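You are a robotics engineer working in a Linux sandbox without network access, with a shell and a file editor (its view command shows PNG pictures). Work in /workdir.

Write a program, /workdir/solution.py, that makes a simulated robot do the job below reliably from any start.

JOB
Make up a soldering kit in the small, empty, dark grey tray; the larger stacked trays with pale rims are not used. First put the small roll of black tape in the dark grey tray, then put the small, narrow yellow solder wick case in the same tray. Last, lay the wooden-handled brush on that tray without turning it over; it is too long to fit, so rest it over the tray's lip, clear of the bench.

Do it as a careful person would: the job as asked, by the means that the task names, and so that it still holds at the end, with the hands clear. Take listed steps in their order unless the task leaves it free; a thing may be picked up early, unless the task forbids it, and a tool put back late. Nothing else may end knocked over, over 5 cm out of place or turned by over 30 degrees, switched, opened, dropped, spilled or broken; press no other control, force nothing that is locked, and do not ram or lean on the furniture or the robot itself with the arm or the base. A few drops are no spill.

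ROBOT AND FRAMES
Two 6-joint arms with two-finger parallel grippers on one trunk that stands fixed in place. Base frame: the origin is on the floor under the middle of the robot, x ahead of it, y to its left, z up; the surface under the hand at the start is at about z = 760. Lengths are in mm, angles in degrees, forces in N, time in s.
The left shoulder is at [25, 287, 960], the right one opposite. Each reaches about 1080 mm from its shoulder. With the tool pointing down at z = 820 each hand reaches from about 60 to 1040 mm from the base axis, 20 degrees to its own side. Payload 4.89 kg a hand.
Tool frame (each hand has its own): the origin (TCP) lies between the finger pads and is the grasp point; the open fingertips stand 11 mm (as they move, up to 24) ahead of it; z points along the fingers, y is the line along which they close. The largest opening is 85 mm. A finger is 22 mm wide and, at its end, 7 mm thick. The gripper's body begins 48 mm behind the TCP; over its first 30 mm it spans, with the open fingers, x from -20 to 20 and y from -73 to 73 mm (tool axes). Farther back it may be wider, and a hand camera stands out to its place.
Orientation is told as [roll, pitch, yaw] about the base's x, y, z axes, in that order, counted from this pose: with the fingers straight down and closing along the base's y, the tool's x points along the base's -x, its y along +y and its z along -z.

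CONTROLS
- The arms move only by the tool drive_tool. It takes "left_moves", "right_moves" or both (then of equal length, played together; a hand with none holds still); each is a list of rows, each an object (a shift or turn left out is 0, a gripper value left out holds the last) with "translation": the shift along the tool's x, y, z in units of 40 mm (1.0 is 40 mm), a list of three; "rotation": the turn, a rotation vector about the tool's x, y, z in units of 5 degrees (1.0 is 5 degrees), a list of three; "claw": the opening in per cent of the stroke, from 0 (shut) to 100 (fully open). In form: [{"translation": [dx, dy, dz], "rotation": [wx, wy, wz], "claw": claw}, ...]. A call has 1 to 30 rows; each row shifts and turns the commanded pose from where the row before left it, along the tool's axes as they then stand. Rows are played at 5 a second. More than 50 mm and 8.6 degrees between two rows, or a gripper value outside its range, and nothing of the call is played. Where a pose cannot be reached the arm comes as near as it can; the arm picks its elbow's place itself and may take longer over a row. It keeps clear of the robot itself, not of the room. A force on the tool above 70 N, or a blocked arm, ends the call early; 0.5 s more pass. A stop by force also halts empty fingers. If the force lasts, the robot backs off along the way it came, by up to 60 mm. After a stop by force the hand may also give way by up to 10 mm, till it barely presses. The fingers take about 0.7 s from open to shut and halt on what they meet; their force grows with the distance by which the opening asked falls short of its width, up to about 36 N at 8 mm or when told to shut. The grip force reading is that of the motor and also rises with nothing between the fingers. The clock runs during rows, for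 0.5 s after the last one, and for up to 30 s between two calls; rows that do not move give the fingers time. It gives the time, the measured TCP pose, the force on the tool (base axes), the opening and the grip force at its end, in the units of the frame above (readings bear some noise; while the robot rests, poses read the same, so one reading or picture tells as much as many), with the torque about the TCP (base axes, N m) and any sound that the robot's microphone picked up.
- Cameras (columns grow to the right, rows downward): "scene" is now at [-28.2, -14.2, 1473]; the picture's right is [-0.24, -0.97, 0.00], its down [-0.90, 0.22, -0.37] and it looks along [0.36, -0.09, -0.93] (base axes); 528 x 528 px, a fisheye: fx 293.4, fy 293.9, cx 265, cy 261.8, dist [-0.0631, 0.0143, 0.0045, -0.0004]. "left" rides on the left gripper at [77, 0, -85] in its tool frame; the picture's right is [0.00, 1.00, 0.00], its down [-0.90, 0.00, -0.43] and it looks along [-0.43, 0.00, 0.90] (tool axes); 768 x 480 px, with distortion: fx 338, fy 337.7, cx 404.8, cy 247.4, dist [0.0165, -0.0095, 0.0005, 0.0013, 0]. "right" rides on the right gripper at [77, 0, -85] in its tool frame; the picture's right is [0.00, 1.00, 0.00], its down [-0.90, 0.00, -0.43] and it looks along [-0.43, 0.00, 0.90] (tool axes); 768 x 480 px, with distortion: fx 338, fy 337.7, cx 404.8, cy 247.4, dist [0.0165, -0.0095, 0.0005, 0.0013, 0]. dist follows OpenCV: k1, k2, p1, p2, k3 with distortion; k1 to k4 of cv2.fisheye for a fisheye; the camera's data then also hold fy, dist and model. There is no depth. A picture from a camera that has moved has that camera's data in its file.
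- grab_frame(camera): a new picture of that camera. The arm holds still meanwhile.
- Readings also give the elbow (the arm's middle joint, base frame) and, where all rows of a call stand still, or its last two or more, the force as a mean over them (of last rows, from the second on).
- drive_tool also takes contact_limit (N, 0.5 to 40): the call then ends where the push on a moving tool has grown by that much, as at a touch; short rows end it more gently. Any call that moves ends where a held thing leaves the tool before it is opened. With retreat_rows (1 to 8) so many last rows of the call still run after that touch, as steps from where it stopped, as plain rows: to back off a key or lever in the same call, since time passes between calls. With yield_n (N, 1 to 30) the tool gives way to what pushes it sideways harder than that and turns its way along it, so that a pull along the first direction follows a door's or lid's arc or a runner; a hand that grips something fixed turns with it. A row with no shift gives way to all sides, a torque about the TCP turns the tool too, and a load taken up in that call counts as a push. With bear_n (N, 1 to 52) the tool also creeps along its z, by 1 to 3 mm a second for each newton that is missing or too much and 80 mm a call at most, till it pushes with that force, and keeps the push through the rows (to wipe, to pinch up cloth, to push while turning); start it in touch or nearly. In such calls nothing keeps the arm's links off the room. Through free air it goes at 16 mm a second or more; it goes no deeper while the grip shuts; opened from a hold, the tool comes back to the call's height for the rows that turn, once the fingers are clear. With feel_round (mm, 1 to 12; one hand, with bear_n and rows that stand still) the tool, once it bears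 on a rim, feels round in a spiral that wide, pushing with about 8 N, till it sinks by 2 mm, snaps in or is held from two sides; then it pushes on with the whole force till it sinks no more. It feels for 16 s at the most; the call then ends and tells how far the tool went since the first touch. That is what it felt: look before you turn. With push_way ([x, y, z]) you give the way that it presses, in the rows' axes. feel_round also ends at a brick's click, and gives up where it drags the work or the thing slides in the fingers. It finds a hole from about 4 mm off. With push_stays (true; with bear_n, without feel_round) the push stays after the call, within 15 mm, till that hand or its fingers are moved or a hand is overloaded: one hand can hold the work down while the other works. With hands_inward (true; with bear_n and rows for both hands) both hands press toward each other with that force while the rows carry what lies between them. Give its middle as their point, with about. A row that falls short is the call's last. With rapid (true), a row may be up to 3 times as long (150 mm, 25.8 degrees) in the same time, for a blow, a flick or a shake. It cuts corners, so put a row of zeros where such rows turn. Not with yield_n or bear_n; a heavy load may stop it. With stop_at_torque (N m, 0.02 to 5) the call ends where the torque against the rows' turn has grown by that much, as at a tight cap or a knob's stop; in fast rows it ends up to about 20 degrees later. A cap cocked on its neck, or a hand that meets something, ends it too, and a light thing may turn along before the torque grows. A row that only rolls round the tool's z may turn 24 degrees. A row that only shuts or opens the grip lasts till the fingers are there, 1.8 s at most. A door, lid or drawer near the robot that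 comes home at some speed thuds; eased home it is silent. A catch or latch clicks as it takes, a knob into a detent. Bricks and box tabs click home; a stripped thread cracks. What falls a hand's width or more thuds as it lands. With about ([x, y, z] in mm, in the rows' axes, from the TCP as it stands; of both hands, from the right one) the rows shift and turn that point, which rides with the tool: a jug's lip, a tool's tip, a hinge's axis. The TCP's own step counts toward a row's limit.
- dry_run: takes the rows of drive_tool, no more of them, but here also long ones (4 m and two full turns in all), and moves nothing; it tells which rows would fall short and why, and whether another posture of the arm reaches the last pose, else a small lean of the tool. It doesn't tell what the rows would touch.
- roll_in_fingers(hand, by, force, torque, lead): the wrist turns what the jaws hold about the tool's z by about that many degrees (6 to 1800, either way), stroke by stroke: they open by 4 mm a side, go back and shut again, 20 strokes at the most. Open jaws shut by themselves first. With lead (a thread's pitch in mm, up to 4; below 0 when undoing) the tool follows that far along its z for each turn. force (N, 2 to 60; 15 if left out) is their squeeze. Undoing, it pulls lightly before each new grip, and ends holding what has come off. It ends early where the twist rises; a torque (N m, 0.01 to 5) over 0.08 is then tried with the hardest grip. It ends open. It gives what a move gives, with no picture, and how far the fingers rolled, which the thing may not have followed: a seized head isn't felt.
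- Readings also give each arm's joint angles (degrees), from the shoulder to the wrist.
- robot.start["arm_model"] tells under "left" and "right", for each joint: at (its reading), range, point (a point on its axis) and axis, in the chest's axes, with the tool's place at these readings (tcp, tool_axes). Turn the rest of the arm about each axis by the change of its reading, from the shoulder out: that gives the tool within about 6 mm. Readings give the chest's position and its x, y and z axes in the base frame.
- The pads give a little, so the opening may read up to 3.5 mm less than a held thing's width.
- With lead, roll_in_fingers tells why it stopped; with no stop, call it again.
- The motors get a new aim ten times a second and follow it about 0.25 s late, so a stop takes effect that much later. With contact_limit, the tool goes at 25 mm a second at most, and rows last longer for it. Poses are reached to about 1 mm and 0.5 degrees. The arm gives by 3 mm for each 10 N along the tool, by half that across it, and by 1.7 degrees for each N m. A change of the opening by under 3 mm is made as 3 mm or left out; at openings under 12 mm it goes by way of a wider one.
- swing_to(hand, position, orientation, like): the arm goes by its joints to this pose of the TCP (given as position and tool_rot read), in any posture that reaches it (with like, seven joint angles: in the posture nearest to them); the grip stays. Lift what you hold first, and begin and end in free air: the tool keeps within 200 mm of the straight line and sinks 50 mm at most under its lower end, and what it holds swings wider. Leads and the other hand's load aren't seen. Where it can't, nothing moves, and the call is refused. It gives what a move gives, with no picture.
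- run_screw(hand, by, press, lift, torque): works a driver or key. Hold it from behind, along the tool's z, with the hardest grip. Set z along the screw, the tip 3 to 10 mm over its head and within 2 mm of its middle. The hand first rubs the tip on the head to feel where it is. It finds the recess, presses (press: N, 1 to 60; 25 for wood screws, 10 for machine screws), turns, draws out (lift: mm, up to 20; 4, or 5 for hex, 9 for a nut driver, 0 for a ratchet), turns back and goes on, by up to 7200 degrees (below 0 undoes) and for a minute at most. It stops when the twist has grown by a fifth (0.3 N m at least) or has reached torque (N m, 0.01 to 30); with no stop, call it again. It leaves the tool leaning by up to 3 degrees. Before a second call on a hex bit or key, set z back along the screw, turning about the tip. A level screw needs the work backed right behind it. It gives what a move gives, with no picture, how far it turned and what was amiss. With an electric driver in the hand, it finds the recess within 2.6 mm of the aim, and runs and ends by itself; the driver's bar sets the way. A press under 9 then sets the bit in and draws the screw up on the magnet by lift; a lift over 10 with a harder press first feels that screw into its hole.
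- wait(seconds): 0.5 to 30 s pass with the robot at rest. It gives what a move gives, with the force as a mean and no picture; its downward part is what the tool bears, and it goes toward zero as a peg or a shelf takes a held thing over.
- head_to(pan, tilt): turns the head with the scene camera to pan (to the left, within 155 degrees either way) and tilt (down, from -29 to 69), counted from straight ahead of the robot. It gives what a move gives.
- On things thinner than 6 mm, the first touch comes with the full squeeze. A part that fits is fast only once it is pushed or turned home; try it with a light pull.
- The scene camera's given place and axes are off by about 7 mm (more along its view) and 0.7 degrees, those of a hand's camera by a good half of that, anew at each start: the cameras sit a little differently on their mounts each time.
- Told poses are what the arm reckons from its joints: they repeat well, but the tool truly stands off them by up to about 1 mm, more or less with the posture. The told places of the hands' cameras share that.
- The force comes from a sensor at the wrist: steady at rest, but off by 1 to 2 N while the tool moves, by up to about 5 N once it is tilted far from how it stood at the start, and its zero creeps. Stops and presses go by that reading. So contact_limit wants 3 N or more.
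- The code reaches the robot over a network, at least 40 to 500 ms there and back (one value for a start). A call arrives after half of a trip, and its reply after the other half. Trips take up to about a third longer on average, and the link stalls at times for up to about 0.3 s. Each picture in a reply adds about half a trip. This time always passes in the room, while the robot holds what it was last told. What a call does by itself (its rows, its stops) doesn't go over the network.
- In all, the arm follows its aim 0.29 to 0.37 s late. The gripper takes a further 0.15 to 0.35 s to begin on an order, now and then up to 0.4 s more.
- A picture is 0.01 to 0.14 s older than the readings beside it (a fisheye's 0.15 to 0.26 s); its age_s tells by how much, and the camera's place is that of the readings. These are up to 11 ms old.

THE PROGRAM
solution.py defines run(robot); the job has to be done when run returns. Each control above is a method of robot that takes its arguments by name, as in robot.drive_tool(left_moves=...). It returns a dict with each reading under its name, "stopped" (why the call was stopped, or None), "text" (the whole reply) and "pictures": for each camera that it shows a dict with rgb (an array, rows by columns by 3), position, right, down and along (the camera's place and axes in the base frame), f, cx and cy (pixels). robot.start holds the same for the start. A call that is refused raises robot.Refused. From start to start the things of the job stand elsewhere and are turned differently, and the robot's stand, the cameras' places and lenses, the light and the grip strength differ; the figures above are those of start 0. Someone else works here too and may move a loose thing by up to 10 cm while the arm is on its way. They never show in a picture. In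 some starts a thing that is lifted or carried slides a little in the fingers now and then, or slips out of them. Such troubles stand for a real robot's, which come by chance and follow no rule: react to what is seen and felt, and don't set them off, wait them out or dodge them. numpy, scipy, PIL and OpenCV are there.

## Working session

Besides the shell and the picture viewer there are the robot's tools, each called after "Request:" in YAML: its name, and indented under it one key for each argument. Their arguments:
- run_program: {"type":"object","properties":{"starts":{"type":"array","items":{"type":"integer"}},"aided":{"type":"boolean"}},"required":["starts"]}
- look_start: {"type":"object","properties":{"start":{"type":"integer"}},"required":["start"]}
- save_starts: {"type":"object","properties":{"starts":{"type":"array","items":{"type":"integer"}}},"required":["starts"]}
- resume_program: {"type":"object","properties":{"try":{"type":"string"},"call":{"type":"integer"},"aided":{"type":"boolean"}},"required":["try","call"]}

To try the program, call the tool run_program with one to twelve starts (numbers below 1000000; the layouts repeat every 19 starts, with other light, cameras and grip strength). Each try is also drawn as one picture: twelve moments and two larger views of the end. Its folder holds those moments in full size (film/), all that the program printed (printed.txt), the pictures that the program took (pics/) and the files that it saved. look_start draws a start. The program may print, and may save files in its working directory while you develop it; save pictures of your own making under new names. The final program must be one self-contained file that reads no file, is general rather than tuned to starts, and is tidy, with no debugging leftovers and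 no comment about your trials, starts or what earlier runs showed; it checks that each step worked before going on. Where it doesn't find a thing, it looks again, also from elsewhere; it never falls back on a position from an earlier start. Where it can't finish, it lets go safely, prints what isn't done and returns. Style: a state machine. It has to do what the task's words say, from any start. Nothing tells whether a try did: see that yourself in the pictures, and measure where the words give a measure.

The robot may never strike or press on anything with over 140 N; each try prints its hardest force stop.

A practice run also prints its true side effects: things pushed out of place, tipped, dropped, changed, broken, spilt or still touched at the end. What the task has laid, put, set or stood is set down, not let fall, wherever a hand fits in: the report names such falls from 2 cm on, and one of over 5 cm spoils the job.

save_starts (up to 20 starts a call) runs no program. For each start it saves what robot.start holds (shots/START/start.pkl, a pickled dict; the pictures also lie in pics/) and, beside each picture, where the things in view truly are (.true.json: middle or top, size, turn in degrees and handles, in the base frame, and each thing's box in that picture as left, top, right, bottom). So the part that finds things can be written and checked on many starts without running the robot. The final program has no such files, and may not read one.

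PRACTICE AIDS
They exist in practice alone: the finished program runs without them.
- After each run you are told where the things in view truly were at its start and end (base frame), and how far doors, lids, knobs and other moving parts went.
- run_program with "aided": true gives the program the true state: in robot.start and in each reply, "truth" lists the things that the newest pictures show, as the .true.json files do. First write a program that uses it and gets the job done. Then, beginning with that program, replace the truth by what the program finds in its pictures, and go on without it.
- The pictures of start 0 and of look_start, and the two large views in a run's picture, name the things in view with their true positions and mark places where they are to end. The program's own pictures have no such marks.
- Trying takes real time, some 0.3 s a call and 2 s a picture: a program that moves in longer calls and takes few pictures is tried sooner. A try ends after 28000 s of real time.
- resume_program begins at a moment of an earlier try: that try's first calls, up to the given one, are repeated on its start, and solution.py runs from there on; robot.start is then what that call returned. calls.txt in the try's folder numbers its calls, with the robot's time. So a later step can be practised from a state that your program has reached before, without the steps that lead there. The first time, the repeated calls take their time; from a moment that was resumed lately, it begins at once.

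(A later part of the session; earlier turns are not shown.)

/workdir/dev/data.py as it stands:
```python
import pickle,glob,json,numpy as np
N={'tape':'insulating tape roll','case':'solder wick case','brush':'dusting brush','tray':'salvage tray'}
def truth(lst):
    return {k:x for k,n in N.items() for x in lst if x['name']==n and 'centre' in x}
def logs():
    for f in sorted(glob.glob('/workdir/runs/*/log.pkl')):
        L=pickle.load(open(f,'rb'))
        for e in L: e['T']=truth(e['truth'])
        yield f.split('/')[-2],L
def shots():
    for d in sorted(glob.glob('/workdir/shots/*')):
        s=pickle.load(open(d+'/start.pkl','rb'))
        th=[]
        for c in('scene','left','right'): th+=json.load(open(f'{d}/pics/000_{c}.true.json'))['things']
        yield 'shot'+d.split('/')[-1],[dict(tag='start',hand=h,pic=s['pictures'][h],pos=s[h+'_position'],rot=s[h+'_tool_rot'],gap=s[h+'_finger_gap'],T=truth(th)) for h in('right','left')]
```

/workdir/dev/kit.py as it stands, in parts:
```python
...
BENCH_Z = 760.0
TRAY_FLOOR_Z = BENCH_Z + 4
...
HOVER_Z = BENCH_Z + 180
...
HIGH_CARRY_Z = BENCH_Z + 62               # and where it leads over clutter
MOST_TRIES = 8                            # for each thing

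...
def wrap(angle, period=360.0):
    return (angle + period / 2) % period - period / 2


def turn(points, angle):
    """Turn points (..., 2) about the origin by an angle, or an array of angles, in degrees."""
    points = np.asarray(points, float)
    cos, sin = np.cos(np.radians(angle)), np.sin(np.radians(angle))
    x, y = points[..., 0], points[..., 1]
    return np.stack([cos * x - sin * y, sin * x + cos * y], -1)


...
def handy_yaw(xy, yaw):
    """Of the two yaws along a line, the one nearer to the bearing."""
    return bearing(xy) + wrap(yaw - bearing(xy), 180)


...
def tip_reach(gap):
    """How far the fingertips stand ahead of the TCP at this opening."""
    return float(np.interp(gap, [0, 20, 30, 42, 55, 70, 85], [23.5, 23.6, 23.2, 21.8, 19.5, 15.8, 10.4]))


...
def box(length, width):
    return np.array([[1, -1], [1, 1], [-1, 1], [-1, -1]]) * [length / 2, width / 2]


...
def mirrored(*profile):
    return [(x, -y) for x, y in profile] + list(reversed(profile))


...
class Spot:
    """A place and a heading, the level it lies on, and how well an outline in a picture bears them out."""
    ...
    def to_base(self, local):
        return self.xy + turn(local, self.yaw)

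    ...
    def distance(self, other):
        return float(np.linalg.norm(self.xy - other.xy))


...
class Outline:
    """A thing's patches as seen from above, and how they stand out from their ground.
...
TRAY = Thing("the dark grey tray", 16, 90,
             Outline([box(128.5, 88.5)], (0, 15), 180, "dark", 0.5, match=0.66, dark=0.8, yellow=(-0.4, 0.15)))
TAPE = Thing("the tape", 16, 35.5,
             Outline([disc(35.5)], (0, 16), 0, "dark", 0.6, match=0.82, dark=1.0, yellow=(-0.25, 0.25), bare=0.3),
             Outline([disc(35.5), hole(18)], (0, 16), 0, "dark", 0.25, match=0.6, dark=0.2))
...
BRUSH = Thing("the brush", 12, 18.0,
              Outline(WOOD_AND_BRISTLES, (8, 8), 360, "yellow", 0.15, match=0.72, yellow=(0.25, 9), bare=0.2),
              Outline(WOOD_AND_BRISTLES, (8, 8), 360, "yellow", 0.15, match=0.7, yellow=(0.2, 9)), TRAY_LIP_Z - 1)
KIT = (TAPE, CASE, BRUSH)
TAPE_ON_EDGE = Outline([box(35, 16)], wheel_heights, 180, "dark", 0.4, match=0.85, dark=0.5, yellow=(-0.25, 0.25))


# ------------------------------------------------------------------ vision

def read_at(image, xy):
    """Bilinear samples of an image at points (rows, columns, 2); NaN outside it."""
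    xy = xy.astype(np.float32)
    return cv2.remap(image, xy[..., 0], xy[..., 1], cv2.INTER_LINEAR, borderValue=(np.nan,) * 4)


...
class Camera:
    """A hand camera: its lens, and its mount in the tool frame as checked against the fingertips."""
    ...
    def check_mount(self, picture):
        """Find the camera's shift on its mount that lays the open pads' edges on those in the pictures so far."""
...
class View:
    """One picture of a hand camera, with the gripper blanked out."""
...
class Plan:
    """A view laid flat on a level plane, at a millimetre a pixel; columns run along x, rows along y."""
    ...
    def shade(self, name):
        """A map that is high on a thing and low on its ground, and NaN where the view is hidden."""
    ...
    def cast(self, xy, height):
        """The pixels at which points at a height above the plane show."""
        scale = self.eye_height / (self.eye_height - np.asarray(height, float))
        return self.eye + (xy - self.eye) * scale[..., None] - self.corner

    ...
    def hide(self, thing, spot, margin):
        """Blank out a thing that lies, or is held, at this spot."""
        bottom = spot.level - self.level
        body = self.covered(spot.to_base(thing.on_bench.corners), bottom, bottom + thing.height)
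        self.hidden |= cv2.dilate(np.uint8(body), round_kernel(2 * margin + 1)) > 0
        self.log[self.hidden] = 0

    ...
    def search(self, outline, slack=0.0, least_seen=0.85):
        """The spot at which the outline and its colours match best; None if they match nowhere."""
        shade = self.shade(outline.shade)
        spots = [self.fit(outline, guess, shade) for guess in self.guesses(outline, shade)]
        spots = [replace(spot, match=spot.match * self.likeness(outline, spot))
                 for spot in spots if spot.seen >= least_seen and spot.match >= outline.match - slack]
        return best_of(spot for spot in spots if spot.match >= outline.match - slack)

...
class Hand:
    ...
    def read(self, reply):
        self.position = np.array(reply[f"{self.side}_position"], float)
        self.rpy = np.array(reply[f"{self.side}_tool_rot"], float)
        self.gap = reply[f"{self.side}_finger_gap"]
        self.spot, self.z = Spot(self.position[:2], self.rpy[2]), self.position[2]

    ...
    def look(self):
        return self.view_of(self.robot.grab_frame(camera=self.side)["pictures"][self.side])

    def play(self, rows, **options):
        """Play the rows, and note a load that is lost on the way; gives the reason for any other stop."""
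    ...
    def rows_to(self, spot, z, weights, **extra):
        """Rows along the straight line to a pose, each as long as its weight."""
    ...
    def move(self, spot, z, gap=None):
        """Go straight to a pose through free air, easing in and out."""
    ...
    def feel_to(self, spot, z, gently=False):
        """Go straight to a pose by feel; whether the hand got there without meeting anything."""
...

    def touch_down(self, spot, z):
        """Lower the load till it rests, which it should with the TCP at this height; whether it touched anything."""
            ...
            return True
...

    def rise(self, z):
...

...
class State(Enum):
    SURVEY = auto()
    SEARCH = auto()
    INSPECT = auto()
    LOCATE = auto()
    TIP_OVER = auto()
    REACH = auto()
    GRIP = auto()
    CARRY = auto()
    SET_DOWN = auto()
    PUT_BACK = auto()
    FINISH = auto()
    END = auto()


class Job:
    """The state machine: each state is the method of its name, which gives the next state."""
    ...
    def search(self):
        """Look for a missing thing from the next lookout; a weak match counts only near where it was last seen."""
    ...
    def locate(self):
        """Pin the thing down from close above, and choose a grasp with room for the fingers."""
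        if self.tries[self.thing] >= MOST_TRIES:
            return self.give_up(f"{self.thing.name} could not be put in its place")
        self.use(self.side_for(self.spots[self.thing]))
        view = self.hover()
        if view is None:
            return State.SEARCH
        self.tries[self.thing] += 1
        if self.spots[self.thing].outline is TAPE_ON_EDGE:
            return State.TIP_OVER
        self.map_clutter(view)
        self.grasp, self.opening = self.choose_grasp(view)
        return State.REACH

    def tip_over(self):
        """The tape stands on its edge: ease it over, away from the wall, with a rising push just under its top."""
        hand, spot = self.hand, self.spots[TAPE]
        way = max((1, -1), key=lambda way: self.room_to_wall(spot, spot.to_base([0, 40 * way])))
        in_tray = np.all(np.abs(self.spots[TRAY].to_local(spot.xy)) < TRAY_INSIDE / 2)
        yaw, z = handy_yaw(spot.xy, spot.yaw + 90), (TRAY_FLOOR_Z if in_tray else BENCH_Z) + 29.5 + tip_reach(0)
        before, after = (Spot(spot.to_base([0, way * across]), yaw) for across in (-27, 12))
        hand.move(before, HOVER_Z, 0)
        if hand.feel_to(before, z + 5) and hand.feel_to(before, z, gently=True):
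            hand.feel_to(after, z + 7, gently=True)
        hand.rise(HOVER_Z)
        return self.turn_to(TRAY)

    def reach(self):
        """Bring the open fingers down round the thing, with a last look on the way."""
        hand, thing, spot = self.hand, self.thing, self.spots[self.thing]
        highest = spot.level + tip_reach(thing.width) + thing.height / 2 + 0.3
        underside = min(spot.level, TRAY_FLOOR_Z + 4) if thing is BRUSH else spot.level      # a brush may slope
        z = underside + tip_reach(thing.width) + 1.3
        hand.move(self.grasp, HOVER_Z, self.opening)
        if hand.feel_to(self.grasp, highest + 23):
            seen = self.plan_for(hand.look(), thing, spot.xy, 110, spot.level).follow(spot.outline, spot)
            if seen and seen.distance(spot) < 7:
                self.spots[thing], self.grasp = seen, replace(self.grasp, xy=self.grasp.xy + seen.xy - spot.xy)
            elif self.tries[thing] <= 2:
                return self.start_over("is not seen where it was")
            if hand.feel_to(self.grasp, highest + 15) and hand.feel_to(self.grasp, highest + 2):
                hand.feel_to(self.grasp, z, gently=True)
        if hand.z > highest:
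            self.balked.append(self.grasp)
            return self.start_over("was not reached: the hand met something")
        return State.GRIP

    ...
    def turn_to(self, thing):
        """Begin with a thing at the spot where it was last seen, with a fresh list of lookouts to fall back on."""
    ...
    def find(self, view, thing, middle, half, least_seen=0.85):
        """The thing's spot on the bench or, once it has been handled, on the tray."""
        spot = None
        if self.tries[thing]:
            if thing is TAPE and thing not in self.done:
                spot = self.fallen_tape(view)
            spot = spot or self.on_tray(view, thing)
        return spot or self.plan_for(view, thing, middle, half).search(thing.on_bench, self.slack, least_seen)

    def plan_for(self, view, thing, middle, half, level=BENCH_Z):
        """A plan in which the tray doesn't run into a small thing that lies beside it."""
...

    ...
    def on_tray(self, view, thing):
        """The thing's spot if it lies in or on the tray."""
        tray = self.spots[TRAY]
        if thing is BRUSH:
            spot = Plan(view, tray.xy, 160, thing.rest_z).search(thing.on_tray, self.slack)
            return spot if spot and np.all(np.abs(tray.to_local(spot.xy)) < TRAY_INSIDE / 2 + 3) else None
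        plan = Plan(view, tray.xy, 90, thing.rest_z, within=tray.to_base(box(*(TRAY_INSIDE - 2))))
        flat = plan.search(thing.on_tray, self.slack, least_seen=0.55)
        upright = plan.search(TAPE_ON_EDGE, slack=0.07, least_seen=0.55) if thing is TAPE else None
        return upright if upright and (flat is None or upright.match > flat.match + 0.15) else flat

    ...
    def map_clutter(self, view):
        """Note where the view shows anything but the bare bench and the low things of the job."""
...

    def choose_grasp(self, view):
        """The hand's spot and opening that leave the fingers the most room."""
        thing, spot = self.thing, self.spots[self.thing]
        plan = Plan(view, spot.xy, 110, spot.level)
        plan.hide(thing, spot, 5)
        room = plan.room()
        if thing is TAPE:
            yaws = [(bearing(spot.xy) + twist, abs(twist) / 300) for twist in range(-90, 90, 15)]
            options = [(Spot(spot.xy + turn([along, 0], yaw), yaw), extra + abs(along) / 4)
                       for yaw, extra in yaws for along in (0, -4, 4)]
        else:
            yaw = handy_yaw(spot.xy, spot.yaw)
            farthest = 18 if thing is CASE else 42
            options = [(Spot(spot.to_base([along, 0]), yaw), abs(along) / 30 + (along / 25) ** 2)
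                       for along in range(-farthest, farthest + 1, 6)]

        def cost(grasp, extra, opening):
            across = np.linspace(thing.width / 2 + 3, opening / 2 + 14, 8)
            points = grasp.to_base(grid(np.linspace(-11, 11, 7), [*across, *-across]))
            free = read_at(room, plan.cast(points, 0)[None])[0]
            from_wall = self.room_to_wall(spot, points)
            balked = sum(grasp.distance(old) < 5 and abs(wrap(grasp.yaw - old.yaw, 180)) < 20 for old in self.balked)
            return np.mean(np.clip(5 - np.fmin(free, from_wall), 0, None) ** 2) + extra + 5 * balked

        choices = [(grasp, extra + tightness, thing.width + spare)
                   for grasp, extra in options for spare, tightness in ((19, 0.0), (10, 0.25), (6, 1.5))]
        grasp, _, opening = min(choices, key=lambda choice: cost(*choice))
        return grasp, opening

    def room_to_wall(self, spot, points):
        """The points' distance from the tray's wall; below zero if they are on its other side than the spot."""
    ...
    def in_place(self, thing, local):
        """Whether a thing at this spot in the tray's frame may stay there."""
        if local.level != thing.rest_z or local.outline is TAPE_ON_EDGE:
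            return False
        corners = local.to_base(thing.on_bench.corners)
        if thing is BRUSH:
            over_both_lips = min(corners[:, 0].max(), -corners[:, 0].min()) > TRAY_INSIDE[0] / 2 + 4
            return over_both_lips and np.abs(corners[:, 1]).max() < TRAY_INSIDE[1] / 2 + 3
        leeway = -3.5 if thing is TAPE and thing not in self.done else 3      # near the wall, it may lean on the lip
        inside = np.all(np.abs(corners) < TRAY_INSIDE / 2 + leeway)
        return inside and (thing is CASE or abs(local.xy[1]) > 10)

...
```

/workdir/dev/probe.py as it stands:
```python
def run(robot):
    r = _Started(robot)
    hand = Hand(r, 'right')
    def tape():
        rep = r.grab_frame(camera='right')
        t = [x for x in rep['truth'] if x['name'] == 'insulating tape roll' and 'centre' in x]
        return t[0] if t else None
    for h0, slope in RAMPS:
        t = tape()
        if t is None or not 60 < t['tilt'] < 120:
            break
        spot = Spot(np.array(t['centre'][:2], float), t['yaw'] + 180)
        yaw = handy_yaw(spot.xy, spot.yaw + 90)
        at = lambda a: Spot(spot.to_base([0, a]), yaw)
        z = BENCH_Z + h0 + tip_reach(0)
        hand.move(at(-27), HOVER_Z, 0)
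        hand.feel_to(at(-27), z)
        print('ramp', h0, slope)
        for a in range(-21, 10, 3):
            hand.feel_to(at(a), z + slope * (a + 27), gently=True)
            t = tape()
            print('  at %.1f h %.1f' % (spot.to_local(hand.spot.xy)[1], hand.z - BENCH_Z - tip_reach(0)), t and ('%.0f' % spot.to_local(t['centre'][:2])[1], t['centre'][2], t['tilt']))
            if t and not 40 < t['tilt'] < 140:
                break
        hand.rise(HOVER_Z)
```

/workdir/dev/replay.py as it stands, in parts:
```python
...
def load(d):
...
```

```bash
cd /workdir/dev; python3 - <<'E'
s=open('kit.py').read()
def rep(a,b):
    global s
    assert s.count(a)==1,(a,s.count(a))
    s=s.replace(a,b)
rep("MOST_TRIES = 8                            # for each thing","MOST_TRIES = 12                           # for each thing")
rep("    TIP_OVER = auto()\n","    TIP_OVER = auto()\n    DRAW_CLEAR = auto()\n")
rep("""        self.tries[self.thing] += 1
        if self.spots[self.thing].outline is TAPE_ON_EDGE:
            return State.TIP_OVER
        self.map_clutter(view)
        self.grasp, self.opening = self.choose_grasp(view)
""","""        self.tries[self.thing] += 1
        spot = self.spots[self.thing]
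        if spot.outline is TAPE_ON_EDGE:
            return State.TIP_OVER
        if spot.level <= TRAY_FLOOR_Z and sum(grasp.distance(spot) < 50 for grasp in self.balked) >= 2:
            return State.DRAW_CLEAR
        self.map_clutter(view)
        self.grasp, self.opening = self.choose_grasp(self.room_round(view))
""")
rep('''    def reach(self):
''','''    def draw_clear(self):
        """The fingers find no room beside the thing: lay their tips on it and draw it away from its neighbour."""
        hand, thing, spot = self.hand, self.thing, self.spots[self.thing]
        room_at, edge = self.room_round(hand.look()), spot.to_base(spot.outline.points)
        way = max(range(0, 360, 15), key=lambda way: sum(
            np.sqrt(np.clip(room_at(edge + turn([along, 0], way)).min(), 0, 40)) for along in range(5, 45, 5)))
        before, after = (Spot(spot.xy + turn([along, 0], way), handy_yaw(spot.xy, way)) for along in (7, 37))
        z = spot.level + thing.height + tip_reach(0)
        hand.move(before, HOVER_Z, 0)
        if hand.feel_to(before, z + 20) and hand.touch_down(before, z) and hand.z < z + 3:
            hand.play(hand.rows_to(after, hand.z, [1] * 10), bear_n=4)
        hand.rise(HOVER_Z)
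        self.balked.clear()
        return self.turn_to(thing if spot.level == BENCH_Z else TRAY)

    def reach(self):
''')
rep('''    def choose_grasp(self, view):
        """The hand's spot and opening that leave the fingers the most room."""
        thing, spot = self.thing, self.spots[self.thing]
        plan = Plan(view, spot.xy, 110, spot.level)
        plan.hide(thing, spot, 5)
        room = plan.room()
''','''    def room_round(self, view):
        """A function that gives, for points near the thing, their distance from whatever else stands there."""
        spot = self.spots[self.thing]
        plan = Plan(view, spot.xy, 110, spot.level)
        plan.hide(self.thing, spot, 5)
        room = plan.room()
        return lambda points: np.fmin(read_at(room, plan.cast(points, 0)[None])[0], self.room_to_wall(spot, points))

    def choose_grasp(self, room_at):
        """The hand's spot and opening that leave the fingers the most room."""
        thing, spot = self.thing, self.spots[self.thing]
''')
rep('''            free = read_at(room, plan.cast(points, 0)[None])[0]
            from_wall = self.room_to_wall(spot, points)
''','')
rep("np.clip(5 - np.fmin(free, from_wall), 0, None)","np.clip(5 - room_at(points), 0, None)")
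rep('''        if hand.feel_to(before, z + 20) and hand.touch_down(before, z) and hand.z < z + 3:
''','''        if hand.feel_to(before, z + 10) and not hand.feel_to(before, z - 6, gently=True) and hand.z < z + 3:
''')
open('kit.py','w').write(s)
E
cat kit.py tail.py > ../solution.py; python3 -c "import kit"
```

```text
(no output)
```

Request:
run_program:
  starts: [20001]
  aided: true

```text
start 20001: the program ran to its end; ended at 279 s after 122 calls; force stops 0; side effects: none; picture: runs/032_start20001/film.png
truly, at the start (base frame, mm): insulating tape roll middle [445.0, -289.0, 768.0], turned 54.0 degrees; salvage tray top [474.0, -8.0, 764.0], turned -39.0 degrees; solder wick case middle [467.0, -420.0, 764.0], turned -5.0 degrees; dusting brush middle [409.0, 251.0, 766.0], turned -68.0 degrees; salvage tray middle [474.0, -8.0, 768.0], turned -39.0 degrees; flux carton middle [676.0, 185.0, 782.0], turned 82.0 degrees; glue carton middle [685.0, 293.0, 781.0], turned 85.0 degrees; gel pen middle [807.0, 201.0, 815.0], turned 84.0 degrees; ballpoint pen middle [819.0, 207.0, 827.0], turned 89.0 degrees; foam-lined tray middle [753.0, -496.0, 778.0], turned 94.0 degrees; foam-lined tray middle [730.0, -498.0, 766.0], turned 97.0 degrees; pen cup middle [801.0, 214.0, 790.0], turned 90.0 degrees; multimeter dial middle [715.0, 475.0, 926.0], turned to 0.0 degrees (shut 0.0, open 180.0); multimeter middle [711.0, 476.0, 908.0], turned 89.0 degrees; red test lead middle [834.0, 316.0, 821.0]; black test lead middle [792.0, 389.0, 832.0]
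truly, at the end (base frame, mm): insulating tape roll middle [445.0, -4.0, 772.0], turned 129.0 degrees; salvage tray top [474.0, -8.0, 764.0], turned -39.0 degrees; solder wick case middle [486.0, -39.0, 768.0], turned -39.0 degrees; dusting brush middle [422.0, 217.0, 770.0], turned -108.0 degrees; salvage tray middle [474.0, -8.0, 768.0], turned -39.0 degrees; video cord middle [400.0, -717.0, 850.0]; mini computer middle [510.0, -632.0, 779.0], turned 90.0 degrees; monitor middle [485.0, -840.0, 974.0], turned 90.0 degrees
truly, parts that move: multimeter dial turns from 0 (shut) to 180 (open) degrees: 0 at the start, 0 to 0 on the way, 0 at the end
the brush slipped out of the fingers; looking again
the tape: in place
the solder wick case: in place
the brush: NOT DONE
stopped early: the brush was not found
```

```bash
cd /workdir/dev; python3 tr.py 032_start20001 30 200 | cut -c1-230; ls ../runs/032_start20001/pics | grep png | tr '\n' ' '
```

```text
31 locate -> REACH solde r [ 464 -423 939] -3.9 gap 85 ([465, -421], -5, 760, 1.0, 1.0) || 
38 reach -> GRIP solde r [ 466 -419 785] -5.1 gap 29 ([465, -420], -4, 760, 1.0, 1.0) || 
40 grip -> CARRY solde r [ 465 -419 820] -5.1 gap 10 ([465, -420], -4, 760, 1.0, 1.0) ('held', -0.4) || 
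42 carry -> SET_DOWN solde r [484. -38 820] -39 gap 10 ([465, -420], -4, 760, 1.0, 1.0) ('held', -0.4) || case [485, -39, 799] y-39 t1 L[28, -17]
49 set_down -> INSPECT dark r [484 -38 939] -39 gap 18 ([474, -7.8], 141, 760, 1.0, 0.41) || STOP z790 F[0, 0, 0] ; case [486, -39, 768] y-39 t0 L[29, -17]
51 inspect -> LOCATE brush r [474 -8. 940] -1.0 gap 84 ([409, 250], 292, 760, 0.97, 1.0) || 
54 locate -> REACH brush l [410 250 939] 111 gap 85 ([409, 251], 292, 760, 0.96, 1.0) || 
61 reach -> GRIP brush l [409 251 785] 111 gap 28 ([409, 252], 292, 760, 1.0, 1.0) || 
63 grip -> CARRY brush l [409 251 821] 111 gap 18 ([409, 252], 292, 760, 1.0, 1.0) ('held', 0.3) || 
66 carry -> LOCATE brush l [431 182 940] 68 gap 28 ([431, 183], 248, 760, 0.0, 0.0) || STOP z821 F[-1, 1, 0]
68 locate -> SEARCH brush l [432 183. 940] 68 gap 85 ([431, 183], 248, 760, 0.0, 0.0) || brush [422, 217, 770] y-108 t90 L[-182, 142]
70 search -> LOCATE brush l [ 379 149 1019] 0.2 gap 85 ([421, 218], 251, 760, 0.84, 1.0) || 
72 locate -> SEARCH brush l [421. 218 939] 70 gap 85 ([421, 218], 251, 760, 0.84, 1.0) || 
80 search -> LOCATE brush l [ 420 430 1020] -0.1 gap 85 ([421, 215], 252, 760, 0.77, 1.0) || 
82 locate -> SEARCH brush l [422 215 939] 72 gap 85 ([421, 215], 252, 760, 0.77, 1.0) || 
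95 search -> LOCATE brush r [ 379 150 1021] 0.0 gap 84 ([422, 215], 255, 760, 0.73, 1.0) || 
98 locate -> SEARCH brush l [422 216 939. ] 75 gap 85 ([422, 215], 255, 760, 0.73, 1.0) || 
102 search -> LOCATE brush l [ 450. 300 1100] 0.2 gap 85 ([425, 214], 254, 760, 0.71, 1.0) || 
104 locate -> SEARCH brush l [424 214 939] 74 gap 85 ([425, 214], 254, 760, 0.71, 1.0) || 
108 search -> LOCATE brush l [ 421 430 1018. ] -0.4 gap 85 ([421, 215], 252, 760, 0.73, 1.0) || 
110 locate -> SEARCH brush l [422 214 938] 71 gap 85 ([421, 215], 252, 760, 0.73, 1.0) || 
121 search -> FINISH brush r [ 400 -420 1019] 0.1 gap 85 ([421, 215], 252, 760, 0.73, 1.0) || 
122 finish -> END brush r [ 280 -479 1100] 0.1 gap 85 ([421, 215], 252, 760, 0.73, 1.0) || 
000_left.png 000_right.png 000_scene.png 002_left.png 005_right.png 009_right.png 012_right.png 017_right.png 026_right.png 031_right.png 037_right.png 040_right.png 045_right.png 054_right.png 059_right.png 065_right.png 069_left.png 074_left.png 086_left.png 088_left.png 091_left.png 093_left.png 096_left.png 098_left.png 101_left.png 103_left.png 106_left.png 108_left.png 112_right.png 114_right.png 117_right.png 119_right.png 123_left.png 125_left.png 127_left.png 130_left.png 132_left.png 134_left.png 137_left.png 139_left.png 141_left.png 145_right.png 147_right.png 149_right.png 
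```

```bash
cd /workdir/dev; python3 - <<'E'
from PIL import Image
d='/workdir/runs/032_start20001/pics/'
W=Image.new('RGB',(1500,1000))
for i,n in enumerate(['069_left','086_left','091_left']):
    im=Image.open(d+n+'.png').crop((280,60,530,420)).resize((500,720),Image.LANCZOS)
    W.paste(im,(i*500,0))
W.crop((0,0,1500,720)).save('z.png')
import pickle
from data import truth
start,log=pickle.load(open('/workdir/runs/032_start20001/replies.pkl','rb'))
for i in (53,64,65,67):
    name,kw,rep,state=log[i]
    print(i,name,rep['stopped'],rep['left_position'],rep['left_finger_gap'],rep['left_grasp_force'],truth(rep.get('truth',[])).get('brush'))
print(log[63][2]['text'])
E
grep -l "brush slipped" ../runs/*/printed.txt | wc -l; cat ../runs/*/printed.txt | grep -c "brush slipped"; cat ../runs/*/printed.txt | grep -c "tape slipped"; cat ../runs/*/printed.txt | grep -c "case slipped"; ls ../runs | wc -l
```

```text
19
23
27
29
126Traceback (most recent call last):
  File "<stdin>", line 13, in <module>
KeyError: 'left_position'
```

View /workdir/dev/z.png

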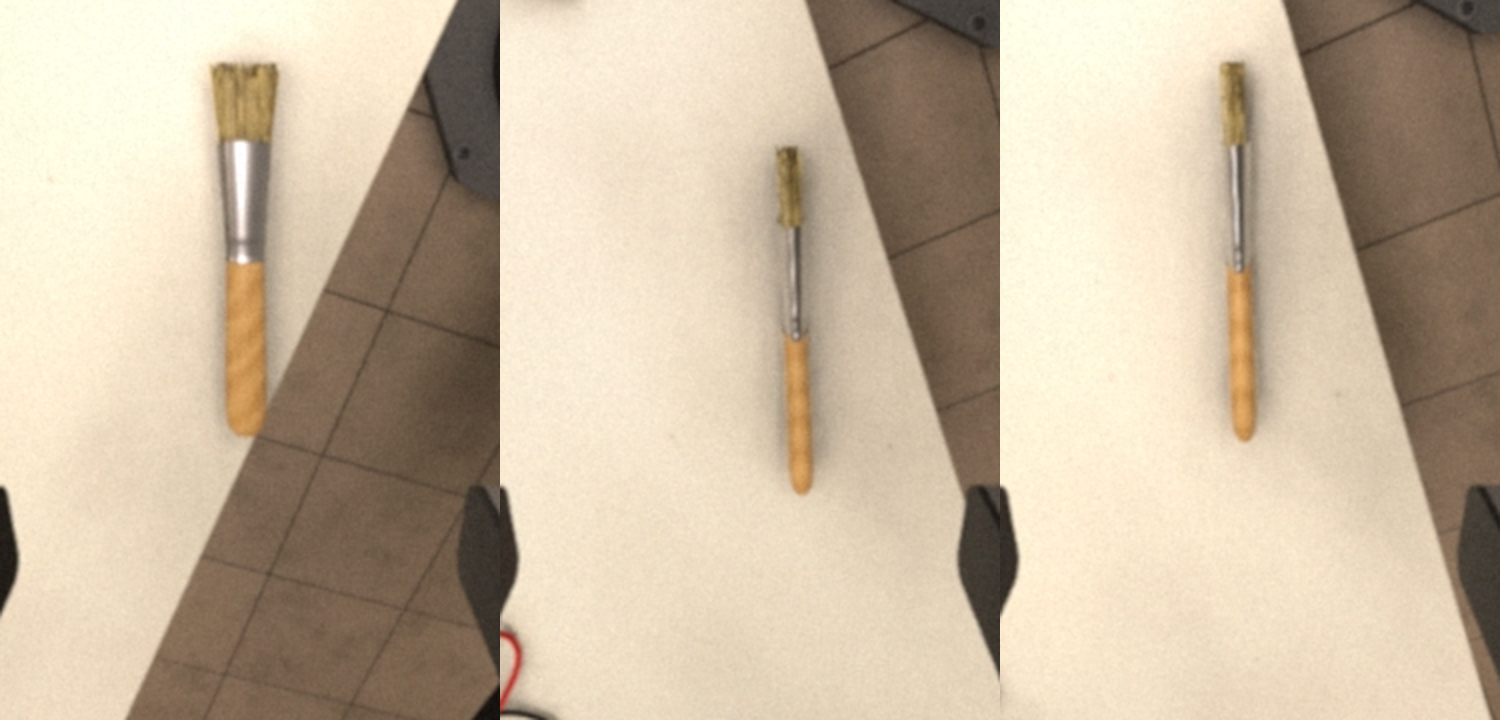

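```bash
cd /workdir/dev; cat > slips.py <<'E'
import glob,pickle,numpy as np
from data import truth
from kit import turn,wrap
for f in sorted(glob.glob('/workdir/runs/*/replies.pkl')):
    if 'brush slipped' not in open(f.replace('replies.pkl','printed.txt')).read(): continue
    start,log=pickle.load(open(f,'rb'))
    tl=[l for l in open(f.replace('replies.pkl','trace.txt'))]
    pend=None; last={}
    for i,(name,kw,rep,state) in enumerate(log):
        if name=='drive_tool':
            h='left' if 'left_moves' in kw else 'right'
            p=np.array(rep[h+'_position']); 
            if 'left the tool' in (rep['stopped'] or ''):
                pend=(i,state,h,p,p-last.get(h,p),rep[h+'_tool_rot'][2],rep[h+'_finger_gap'])
                if any(int(l.split()[0])>i and 'brush' in l for l in tl[:1+next(k for k,l in enumerate(tl) if int(l.split()[0])>i)][-1:]): pass
                else: pend=None
            last[h]=p
        elif pend:
            b=truth(rep.get('truth',[])).get('brush')
            if b:
                print(f.split('/')[-2],pend[0],pend[1],pend[2],pend[3].round(),'moved',turn(pend[4][:2],-b['yaw']).round(),'dyaw',round(wrap(b['yaw']-pend[5],180)),'rel',turn(np.subtract(b['centre'][:2],pend[3][:2]),-b['yaw']).round(),'z',b['centre'][2],'tilt',b['tilt'])
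                pend=None
E
python3 slips.py; python3 - <<'E'
import pickle,sys
sys.path.insert(0,'/workdir/dev')
from data import truth
start,log=pickle.load(open('/workdir/runs/032_start20001/replies.pkl','rb'))
print(log[63][2]['text']); print(truth(log[53][2]['truth'])['brush']); print(truth(log[67][2]['truth'])['brush'])
E
```

```text
008_start65 63 carry left [501. 198. 821.] moved [-61. -49.] dyaw 17 rel [36. 30.] z 766.0 tilt 0
012_start90 110 grip left [509. 237. 821.] moved [-0. -0.] dyaw 5 rel [7. 8.] z 766.0 tilt 0
016_start103 121 carry left [474.  85. 821.] moved [ -41. -192.] dyaw 19 rel [11. 50.] z 766.0 tilt 0
016_start103 137 carry left [450. -15. 821.] moved [  91. -125.] dyaw 8 rel [-18.  19.] z 766.0 tilt 0
020_start118 99 carry left [542. 236. 846.] moved [-121. -128.] dyaw 20 rel [39. 39.] z 766.0 tilt 0
032_start20001 63 carry left [431. 183. 821.] moved [58. 42.] dyaw 4 rel [-30. -20.] z 770.0 tilt 90
time: 141.5
left_position: [431.4, 182.8, 821.3]
left_tool_rot: [0.2, 0.0, 68.4]
left_wrist_force: [-0.6, 0.6, 0.4]
left_ft_torque: [-0.08, -0.07, 0.0]
left_finger_gap: 0.0
left_grasp_force: 29.0
left_joint angles: [14.9, 11.5, 0.0, 131.5, 142.8, 90.0, 83.2]
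left_elbow: [139.9, 392.0, 1376.0]
right_position: [279.0, -478.4, 1102.1]
right_tool_rot: [-0.1, -0.1, 0.0]
right_wrist_force: [-0.6, 0.2, -0.3]
right_ft_torque: [-0.01, -0.08, 0.0]
right_finger_gap: 84.7
right_grasp_force: 0.0
right_joint angles: [-51.1, -45.0, 0.0, 122.7, 77.9, 90.0, -51.1]
right_elbow: [-122.7, -182.0, 1261.1]
left joints allow a turn about the tool's z of: [250.0, -90.0]
chest position: [-0.1, -0.1, 960.0]
chest axes: [[1.0, 0.0, 0.0001], [0.0, 1.0, 0.0], [-0.0001, 0.0, 1.0]]
head pan, tilt: [-7.1, 68.8]
stopped in row 7 (left hand): the held thing left the tool; the commanded pose is now the measured one
{'name': 'dusting brush', 'centre': [409.0, 251.0, 766.0], 'size': [154.0, 23.0, 12.0], 'yaw': -68.0, 'tilt': 0, 'foot_top_z': [760.0, 772.0]}
{'name': 'dusting brush', 'centre': [422.0, 217.0, 770.0], 'size': [154.0, 23.0, 12.0], 'yaw': -108.0, 'tilt': 90, 'foot_top_z': [757.0, 784.0]}
```

```bash
cd /workdir/dev; python3 - <<'E'
s=open('kit.py').read()
def rep(a,b):
    global s
    assert s.count(a)==1,(a,s.count(a))
    s=s.replace(a,b)
rep('''TAPE_ON_EDGE = Outline([box(35, 16)], wheel_heights, 180, "dark", 0.4, match=0.85, dark=0.5, yellow=(-0.25, 0.25))
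''','''TAPE_ON_EDGE = Outline([box(35, 16)], wheel_heights, 180, "dark", 0.4, match=0.85, dark=0.5, yellow=(-0.25, 0.25))
BRUSH_ON_EDGE = Outline([mirrored((-77, 2.5), (-70, 5), (7, 5)), mirrored((54, 4.5), (76, 5))],
                        (10, 10), 360, "yellow", 0.15, match=0.78, yellow=(0.25, 9))
PUSH_HEIGHTS = {TAPE_ON_EDGE: 29.5, BRUSH_ON_EDGE: 12.5}      # at which a thing on its edge is pushed over
''')
rep("if spot.outline is TAPE_ON_EDGE:\n            return State.TIP_OVER","if spot.outline in PUSH_HEIGHTS:\n            return State.TIP_OVER")
rep("local.outline is TAPE_ON_EDGE:","local.outline in PUSH_HEIGHTS:")
rep('''        """The tape stands on its edge: ease it over, away from the wall, with a rising push just under its top."""
        hand, spot = self.hand, self.spots[TAPE]
''','''        """The thing stands on its edge: ease it over, away from the wall, with a rising push just under its top."""
        hand, spot = self.hand, self.spots[self.thing]
''')
rep('''        yaw, z = handy_yaw(spot.xy, spot.yaw + 90), (TRAY_FLOOR_Z if in_tray else BENCH_Z) + 29.5 + tip_reach(0)
''','''        yaw = handy_yaw(spot.xy, spot.yaw + 90)
        z = (self.thing.rest_z if in_tray else BENCH_Z) + PUSH_HEIGHTS[spot.outline] + tip_reach(0)
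''')
rep('''        return spot or self.plan_for(view, thing, middle, half).search(thing.on_bench, self.slack, least_seen)
''','''        plan = self.plan_for(view, thing, middle, half)
        spot = spot or plan.search(thing.on_bench, self.slack, least_seen)
        return spot or (plan.search(BRUSH_ON_EDGE) if thing is BRUSH and self.tries[thing] else None)
''')
open('kit.py','w').write(s)
E
cat > res2.py <<'E'

# ---- development only: go on from a moment at which the tape and the case are in, and the brush has been handled
_run = run
_survey = Job.survey
def _resumed_survey(self):
    xy = self.hands['left'].spot.xy
    state = _survey(self)
    for thing in KIT:
        self.tries[thing] = 1
        self.spots[thing] = self.spots[thing] or Spot(xy, 0.0)
    return state
Job.survey = _resumed_survey
class _Started:
    def __init__(self, robot):
        self.robot = robot
        self.start = dict(robot.wait(seconds=0.5))
        self.start['pictures'] = {s: robot.grab_frame(camera=s)['pictures'][s] for s in ('left', 'right')}
    def __getattr__(self, name):
        return getattr(self.robot, name)
def run(robot):
    _run(_Started(robot))
E
cat > t_edge.py <<'E'
import pickle,numpy as np
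from data import truth
from kit import *
start,log=pickle.load(open('/workdir/runs/032_start20001/replies.pkl','rb'))
cam={s:Camera(start['pictures'][s],np.array(start[s+'_position']),np.array(start[s+'_tool_rot'])) for s in('left','right')}
for i,(name,kw,rep,state) in enumerate(log):
    if name=='grab_frame' and 50<i<112:
        s=kw['camera']; pic=rep['pictures'][s]; b=truth(rep.get('truth',[])).get('brush')
        if not cam[s].checked: cam[s].check_mount(pic)
        if not b: continue
        p=Plan(View(cam[s],pic,85),b['centre'][:2],190)
        f=lambda x: x and (x.xy.round(1).tolist(),round(x.yaw),round(x.match,2))
        print(i,state,b['tilt'],'flat',f(p.search(BRUSH.on_bench,.3)),'edge',f(p.search(BRUSH_ON_EDGE,.35)))
E
python3 t_edge.py; cat kit.py tail.py res2.py > ../solution.py
```

```text
53 locate 0 flat ([410.0, 257.3], 292, np.float64(0.68)) edge ([410.3, 256.7], 296, np.float64(0.62))
57 reach 0 flat ([409.7, 256.4], 292, np.float64(0.63)) edge ([409.6, 256.2], 296, np.float64(0.58))
67 locate 90 flat None edge ([428.5, 224.4], 252, np.float64(0.65))
69 search 90 flat None edge ([426.4, 215.7], 252, np.float64(0.79))
71 locate 90 flat None edge ([427.0, 222.0], 252, np.float64(0.74))
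73 search 90 flat None edge ([430.0, 216.0], 252, np.float64(0.99))
75 search 90 flat None edge ([427.9, 215.4], 252, np.float64(1.0))
77 search 90 flat None edge ([428.8, 207.0], 252, np.float64(0.66))
79 search 90 flat ([425.2, 218.4], 252, np.float64(0.79)) edge ([426.8, 218.4], 253, np.float64(1.0))
81 locate 90 flat None edge ([426.9, 221.7], 252, np.float64(0.75))
83 search 90 flat None edge None
85 search 90 flat None edge None
88 search 90 flat None edge None
90 search 90 flat None edge None
92 search 90 flat None edge None
94 search 90 flat ([419.7, 216.9], 251, np.float64(0.77)) edge ([421.2, 215.7], 252, np.float64(0.92))
97 locate 90 flat None edge ([426.7, 222.1], 252, np.float64(0.76))
99 search 90 flat None edge ([430.0, 216.0], 252, np.float64(0.98))
101 search 90 flat None edge ([427.7, 215.8], 252, np.float64(1.0))
103 locate 90 flat None edge ([427.0, 222.0], 252, np.float64(0.74))
105 search 90 flat None edge ([428.7, 207.1], 252, np.float64(0.65))
107 search 90 flat ([424.8, 218.0], 252, np.float64(0.74)) edge ([426.6, 218.7], 253, np.float64(0.97))
109 locate 90 flat None edge ([427.8, 224.4], 252, np.float64(0.69))
111 search 90 flat None edge None
```

```bash
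cd /workdir/dev; cat > t_cal.py <<'E'
import pickle,numpy as np
from data import truth
from kit import *
start,log=pickle.load(open('/workdir/runs/032_start20001/replies.pkl','rb'))
mk=lambda s:Camera(start['pictures'][s],np.array(start[s+'_position']),np.array(start[s+'_tool_rot']))
c=mk('left'); c.check_mount(start['pictures']['left']); print('start',c.checked,c.shift)
for i,(name,kw,rep,state) in enumerate(log):
    if name=='grab_frame' and kw['camera']=='left' and i<80:
        c=mk('left'); c.check_mount(rep['pictures']['left']); print(i,state,c.checked,c.shift)
E
python3 t_cal.py; grep -n "cal False" ../runs/*/trace.txt | cut -d: -f1 | uniq -c | head; head -3 ../runs/032_start20001/trace.txt; sed -n 12,18p ../runs/032_start20001/trace.txt
```

```text
start True [  6.5   2.5 -10.8]
1 survey True [  6.6   2.5 -10.9]
53 locate False [0. 0. 0.]
57 reach False [0. 0. 0.]
67 locate False [0. 0. 0.]
69 search True [  6.5   2.5 -10.8]
71 locate False [0. 0. 0.]
73 search False [0. 0. 0.]
75 search True [  6.7   2.5 -11. ]
77 search True [  6.7   2.5 -11. ]
79 search True [  7.    2.5 -11.5]
      1 ../runs/005_start36/trace.txt
      1 ../runs/005_start37/trace.txt
      1 ../runs/005_start38/trace.txt
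      1 ../runs/005_start41/trace.txt
      2 ../runs/006_start42/trace.txt
      1 ../runs/006_start55/trace.txt
      1 ../runs/007_start55/trace.txt
      1 ../runs/008_start57/trace.txt
      1 ../runs/009_start71/trace.txt
      1 ../runs/009_start74/trace.txt
5 survey -> INSPECT dark  r [ 450.  -299.7 1099.9] -0.1 gap 85.3 ('spot', [474.5, -8.0], 141, 760, 1.0, 1.0) None cal True cpu 11.4
7 inspect -> LOCATE tape r [473.7  -8.1 940.3] -0.6 gap 85.3 ('spot', [442.4, -291.6], 0, 760, 1.0, 1.0) None cal True cpu 1.0
9 locate -> REACH tape r [ 440.5 -291.1  940.1] -33.8 gap 85.3 ('spot', [443.2, -289.0], 0, 760, 1.0, 1.0) None cal True cpu 0.7
42 carry -> SET_DOWN solde r [484.  -38.9 820.7] -39.2 gap 10.4 ('spot', [465.7, -420.1], -4, 760, 1.0, 1.0) ('held', -0.4) cal True cpu 0.1
49 set_down -> INSPECT dark  r [484.3 -38.3 939.4] -39.2 gap 18.3 ('spot', [474.5, -7.8], 141, 760, 1.0, 0.41) None cal True cpu 0.1
51 inspect -> LOCATE brush r [474.9  -8.  940.1] -1.0 gap 84.7 ('spot', [409.6, 250.4], 292, 760, 0.97, 1.0) None cal True cpu 1.4
54 locate -> REACH brush l [410.2 250.9 939.9] 111.6 gap 85.3 ('spot', [409.5, 251.7], 292, 760, 0.96, 1.0) None cal True cpu 1.8
61 reach -> GRIP brush l [409.2 251.7 785.2] 111.2 gap 28.4 ('spot', [409.1, 252.0], 292, 760, 1.0, 1.0) None cal True cpu 0.1
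63 grip -> CARRY brush l [409.2 251.5 821.3] 111.2 gap 18.0 ('spot', [409.1, 252.0], 292, 760, 1.0, 1.0) ('held', 0.3) cal True cpu 0.0
66 carry -> LOCATE brush l [431.3 182.5 940.2] 68.4 gap 28.1 ('spot', [431.5, 183.1], 248, 760, 0.0, 0.0) None cal True cpu 0.0
```

```bash
cd /workdir/dev; sed -i "s/^for i,(name/for s in cam: cam[s].check_mount(start['pictures'][s])\nfor i,(name/; s/round(x.match,2)/round(float(x.match),2)/" t_edge.py; python3 t_edge.py | grep -v "None edge None"
cat > t_shift.py <<'E'
import glob,json,numpy as np
from PIL import Image
from multiprocessing import Pool
import pickle
from kit import *
def one(f):
    start,log=pickle.load(open(f,'rb')); out=[]
    for s in('left','right'):
        if s not in start['pictures']: continue
        c=Camera(start['pictures'][s],np.array(start[s+'_position']),np.array(start[s+'_tool_rot']))
        pics=[start['pictures'][s]]+[r['pictures'][s] for n,k,r,st in log if n=='grab_frame' and k['camera']==s][:1]
        for p in pics:
            if not c.checked: c.check_mount(p)
        out.append((f.split('/')[-2].split('start')[1],s,c.checked,*c.shift))
    return out
fs={f.split('/')[-2].split('start')[1]:f for f in sorted(glob.glob('/workdir/runs/*/replies.pkl'),reverse=True)}
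R=sum(Pool(4).map(one,list(fs.values())),[])
S=np.array([r[3:] for r in R if r[2]]); print(len(R),len(S),'mean',S.mean(0).round(1),'sd',S.std(0).round(1),'min',S.min(0).round(1),'max',S.max(0).round(1))
print([r[:2] for r in R if not r[2]])
E
python3 t_shift.py
```

```text
53 locate 0 flat ([409.8, 250.8], 292, 0.96) edge ([406.4, 249.5], 290, 0.58)
57 reach 0 flat ([409.1, 252.1], 292, 0.92) edge ([406.1, 248.4], 290, 0.63)
67 locate 90 flat None edge ([422.5, 216.3], 252, 0.64)
69 search 90 flat ([421.3, 218.4], 251, 0.85) edge ([422.7, 217.5], 252, 0.95)
71 locate 90 flat None edge ([422.8, 216.5], 252, 0.78)
73 search 90 flat None edge ([423.0, 216.4], 252, 1.0)
75 search 90 flat ([426.2, 213.6], 254, 0.64) edge ([422.7, 215.2], 252, 1.0)
77 search 90 flat None edge ([422.3, 215.4], 252, 0.69)
79 search 90 flat ([421.4, 215.9], 252, 0.76) edge ([422.6, 215.8], 252, 0.95)
81 locate 90 flat None edge ([422.7, 216.2], 252, 0.74)
94 search 90 flat ([422.6, 215.6], 255, 0.73) edge ([420.8, 215.7], 252, 0.92)
97 locate 90 flat None edge ([422.8, 216.5], 252, 0.78)
99 search 90 flat None edge ([422.8, 216.5], 252, 1.0)
101 search 90 flat ([425.5, 214.5], 254, 0.7) edge ([422.2, 215.7], 252, 1.0)
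103 locate 90 flat None edge ([422.4, 216.3], 252, 0.76)
105 search 90 flat None edge ([423.1, 218.5], 252, 0.85)
107 search 90 flat ([421.7, 214.6], 252, 0.72) edge ([422.7, 215.5], 252, 0.9)
109 locate 90 flat None edge ([422.8, 216.5], 252, 0.77)
144 126 mean [0.1 0.3 0.8] sd [3.1 2.3 4.3] min [ -6.3  -5.5 -10.8] max [10.8  6.2 10.9]
[('113', 'right'), ('111', 'right'), ('102', 'right'), ('96', 'right'), ('90', 'right'), ('89', 'right'), ('83', 'left'), ('74', 'right'), ('71', 'right'), ('61', 'left'), ('57', 'right'), ('55', 'right'), ('42', 'left'), ('42', 'right'), ('41', 'right'), ('38', 'right'), ('37', 'right'), ('36', 'right')]
```

```bash
cd /workdir/dev; cat > t_edge2.py <<'E'
import pickle,numpy as np
from data import truth
from kit import *
start,log=pickle.load(open('/workdir/runs/032_start20001/replies.pkl','rb'))
s='left'; cam=Camera(start['pictures'][s],np.array(start[s+'_position']),np.array(start[s+'_tool_rot'])); cam.check_mount(start['pictures'][s])
sp=Spot(np.array([422.6,216.3]),252.)
plans={i:Plan(View(cam,log[i][2]['pictures'][s],85),sp.xy,190) for i in (67,71,81,97,109)}
np.set_printoptions(linewidth=200,precision=2,suppress=True)
p=plans[71]; sh=p.shade('yellow')
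for x in (-78,-75,-70,-50,-20,0,5,10,50,56,65,74,78):
    print(x,read_at(sh,p.cast(sp.to_base([[x,y] for y in range(-9,10)]),10)[None])[0])
for w in (3.5,4,4.5,5):
  for h in ((10,10),(6,14),(14,14),(14,18)):
    o=Outline([mirrored((-77,w/2),(-70,w),(7,w)),mirrored((54,w),(76,w))],h,360,'yellow',.15,match=.5,yellow=(.25,9))
    print(w,h,[round(float(x.match),2) if x else None for x in (q.search(o) for q in plans.values())])
E
python3 t_edge2.py
```

```text
-78 [0.03 0.03 0.03 0.03 0.04 0.08 0.12 0.18 0.23 0.24 0.22 0.16 0.1  0.06 0.04 0.03 0.03 0.03 0.03]
-75 [0.03 0.03 0.03 0.06 0.11 0.21 0.34 0.46 0.51 0.54 0.5  0.42 0.29 0.18 0.1  0.06 0.04 0.04 0.04]
-70 [0.04 0.04 0.06 0.13 0.25 0.38 0.48 0.52 0.53 0.53 0.53 0.5  0.45 0.33 0.2  0.1  0.05 0.04 0.04]
-50 [0.03 0.06 0.11 0.2  0.31 0.43 0.49 0.51 0.5  0.49 0.49 0.5  0.47 0.39 0.28 0.17 0.09 0.05 0.03]
-20 [0.03 0.04 0.07 0.15 0.27 0.42 0.51 0.53 0.5  0.47 0.48 0.49 0.48 0.39 0.24 0.12 0.05 0.03 0.03]
0 [0.03 0.04 0.07 0.14 0.23 0.34 0.42 0.41 0.35 0.29 0.3  0.34 0.36 0.3  0.19 0.1  0.05 0.03 0.03]
5 [ 0.03  0.04  0.05  0.06  0.07  0.07  0.06  0.04  0.01 -0.02 -0.01  0.03  0.05  0.06  0.05  0.04  0.03  0.03  0.03]
10 [0.03 0.03 0.04 0.05 0.05 0.05 0.05 0.04 0.03 0.01 0.01 0.01 0.02 0.02 0.02 0.02 0.02 0.02 0.02]
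50 [0.03 0.03 0.04 0.05 0.09 0.15 0.23 0.29 0.28 0.24 0.23 0.24 0.22 0.16 0.09 0.04 0.03 0.02 0.02]
56 [0.02 0.03 0.03 0.06 0.11 0.2  0.29 0.36 0.4  0.42 0.38 0.33 0.27 0.18 0.1  0.04 0.03 0.02 0.02]
65 [0.03 0.03 0.04 0.06 0.1  0.19 0.32 0.4  0.42 0.43 0.42 0.36 0.29 0.21 0.11 0.05 0.03 0.02 0.02]
74 [0.02 0.02 0.03 0.04 0.08 0.17 0.29 0.38 0.44 0.45 0.44 0.4  0.35 0.25 0.12 0.05 0.02 0.01 0.02]
78 [0.02 0.02 0.02 0.03 0.03 0.03 0.04 0.04 0.04 0.04 0.04 0.04 0.04 0.04 0.03 0.02 0.02 0.01 0.01]
3.5 (10, 10) [0.65, 0.74, 0.67, 0.68, 0.71]
3.5 (6, 14) [0.65, 0.66, 0.66, 0.68, 0.69]
3.5 (14, 14) [0.62, 0.74, 0.69, 0.74, 0.72]
3.5 (14, 18) [0.63, 0.73, 0.64, 0.73, 0.66]
4 (10, 10) [0.65, 0.75, 0.67, 0.75, 0.74]
4 (6, 14) [0.65, 0.66, 0.65, 0.67, 0.7]
4 (14, 14) [0.63, 0.76, 0.69, 0.76, 0.75]
4 (14, 18) [0.64, 0.74, 0.66, 0.76, 0.66]
4.5 (10, 10) [0.66, 0.76, 0.72, 0.73, 0.74]
4.5 (6, 14) [0.65, 0.65, 0.65, 0.66, 0.7]
4.5 (14, 14) [0.64, 0.73, 0.69, 0.77, 0.77]
4.5 (14, 18) [0.64, 0.75, 0.66, 0.74, 0.76]
5 (10, 10) [0.67, 0.75, 0.71, 0.71, 0.74]
5 (6, 14) [0.59, 0.66, 0.66, 0.67, 0.68]
5 (14, 14) [0.6, 0.76, 0.68, 0.75, 0.73]
5 (14, 18) [0.63, 0.7, 0.69, 0.7, 0.7]
```

```bash
cd /workdir/dev; python3 - <<'E'
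exec(open('t_edge2.py').read().split("np.set_printoptions")[0])
plans.update({i:Plan(View(cam,log[i][2]['pictures'][s],85),sp.xy,190) for i in (69,73,77,79,105)})
flat={i:Plan(View(cam,log[i][2]['pictures'][s],85),(409,251),190) for i in (53,57)}
for a,b in ((3,49),(5,51),(2,50)):
  for h in ((10,10),(14,14)):
    o=Outline([mirrored((-78,2.5),(-70,4.5),(a,4.5)),mirrored((b,4.5),(76,4.5))],h,360,'yellow',.15,match=.5,yellow=(.25,9))
    f=lambda P:[round(float(x.match),2) if x else None for x in (q.search(o) for q in P.values())]
    print(a,b,h,f(plans),f(flat))
E
```

```text
3 49 (10, 10) [1.0, 1.0, 1.0, 1.0, 1.0, 1.0, 1.0, 1.0, 0.92, 0.98] [0.58, 0.62]
3 49 (14, 14) [1.0, 1.0, 1.0, 1.0, 1.0, 1.0, 1.0, 0.99, 0.94, 0.99] [0.6, 0.56]
5 51 (10, 10) [1.0, 0.99, 1.0, 1.0, 1.0, 1.0, 1.0, 0.92, 0.93, 0.91] [0.6, 0.62]
5 51 (14, 14) [0.87, 1.0, 1.0, 1.0, 1.0, 1.0, 1.0, 0.75, 0.97, 0.79] [0.54, 0.53]
2 50 (10, 10) [1.0, 1.0, 1.0, 1.0, 1.0, 1.0, 1.0, 1.0, 0.92, 0.96] [0.6, 0.55]
2 50 (14, 14) [1.0, 1.0, 1.0, 1.0, 1.0, 1.0, 1.0, 0.85, 0.95, 0.91] [0.57, 0.62]
```

```bash
cd /workdir/dev; python3 - <<'E'
s=open('kit.py').read()
def rep(a,b):
    global s
    assert s.count(a)==1,(a,s.count(a))
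    s=s.replace(a,b)
rep('''Outline([mirrored((-77, 2.5), (-70, 5), (7, 5)), mirrored((54, 4.5), (76, 5))],
                        (10, 10), 360, "yellow", 0.15, match=0.78, yellow=(0.25, 9))''','''Outline([mirrored((-78, 2.5), (-70, 4.5), (3, 4.5)), mirrored((49, 4.5), (76, 4.5))],
                        (11, 11), 360, "yellow", 0.15, match=0.85, yellow=(0.2, 9))''')
rep('''            spot = Plan(view, tray.xy, 160, thing.rest_z).search(thing.on_tray, self.slack)
''','''            plan = Plan(view, tray.xy, 160, thing.rest_z)
            spot = plan.search(thing.on_tray, self.slack) or plan.search(BRUSH_ON_EDGE)
''')
open('kit.py','w').write(s)
E
cat kit.py tail.py res2.py > ../solution.py
```

```text
(no output)
```

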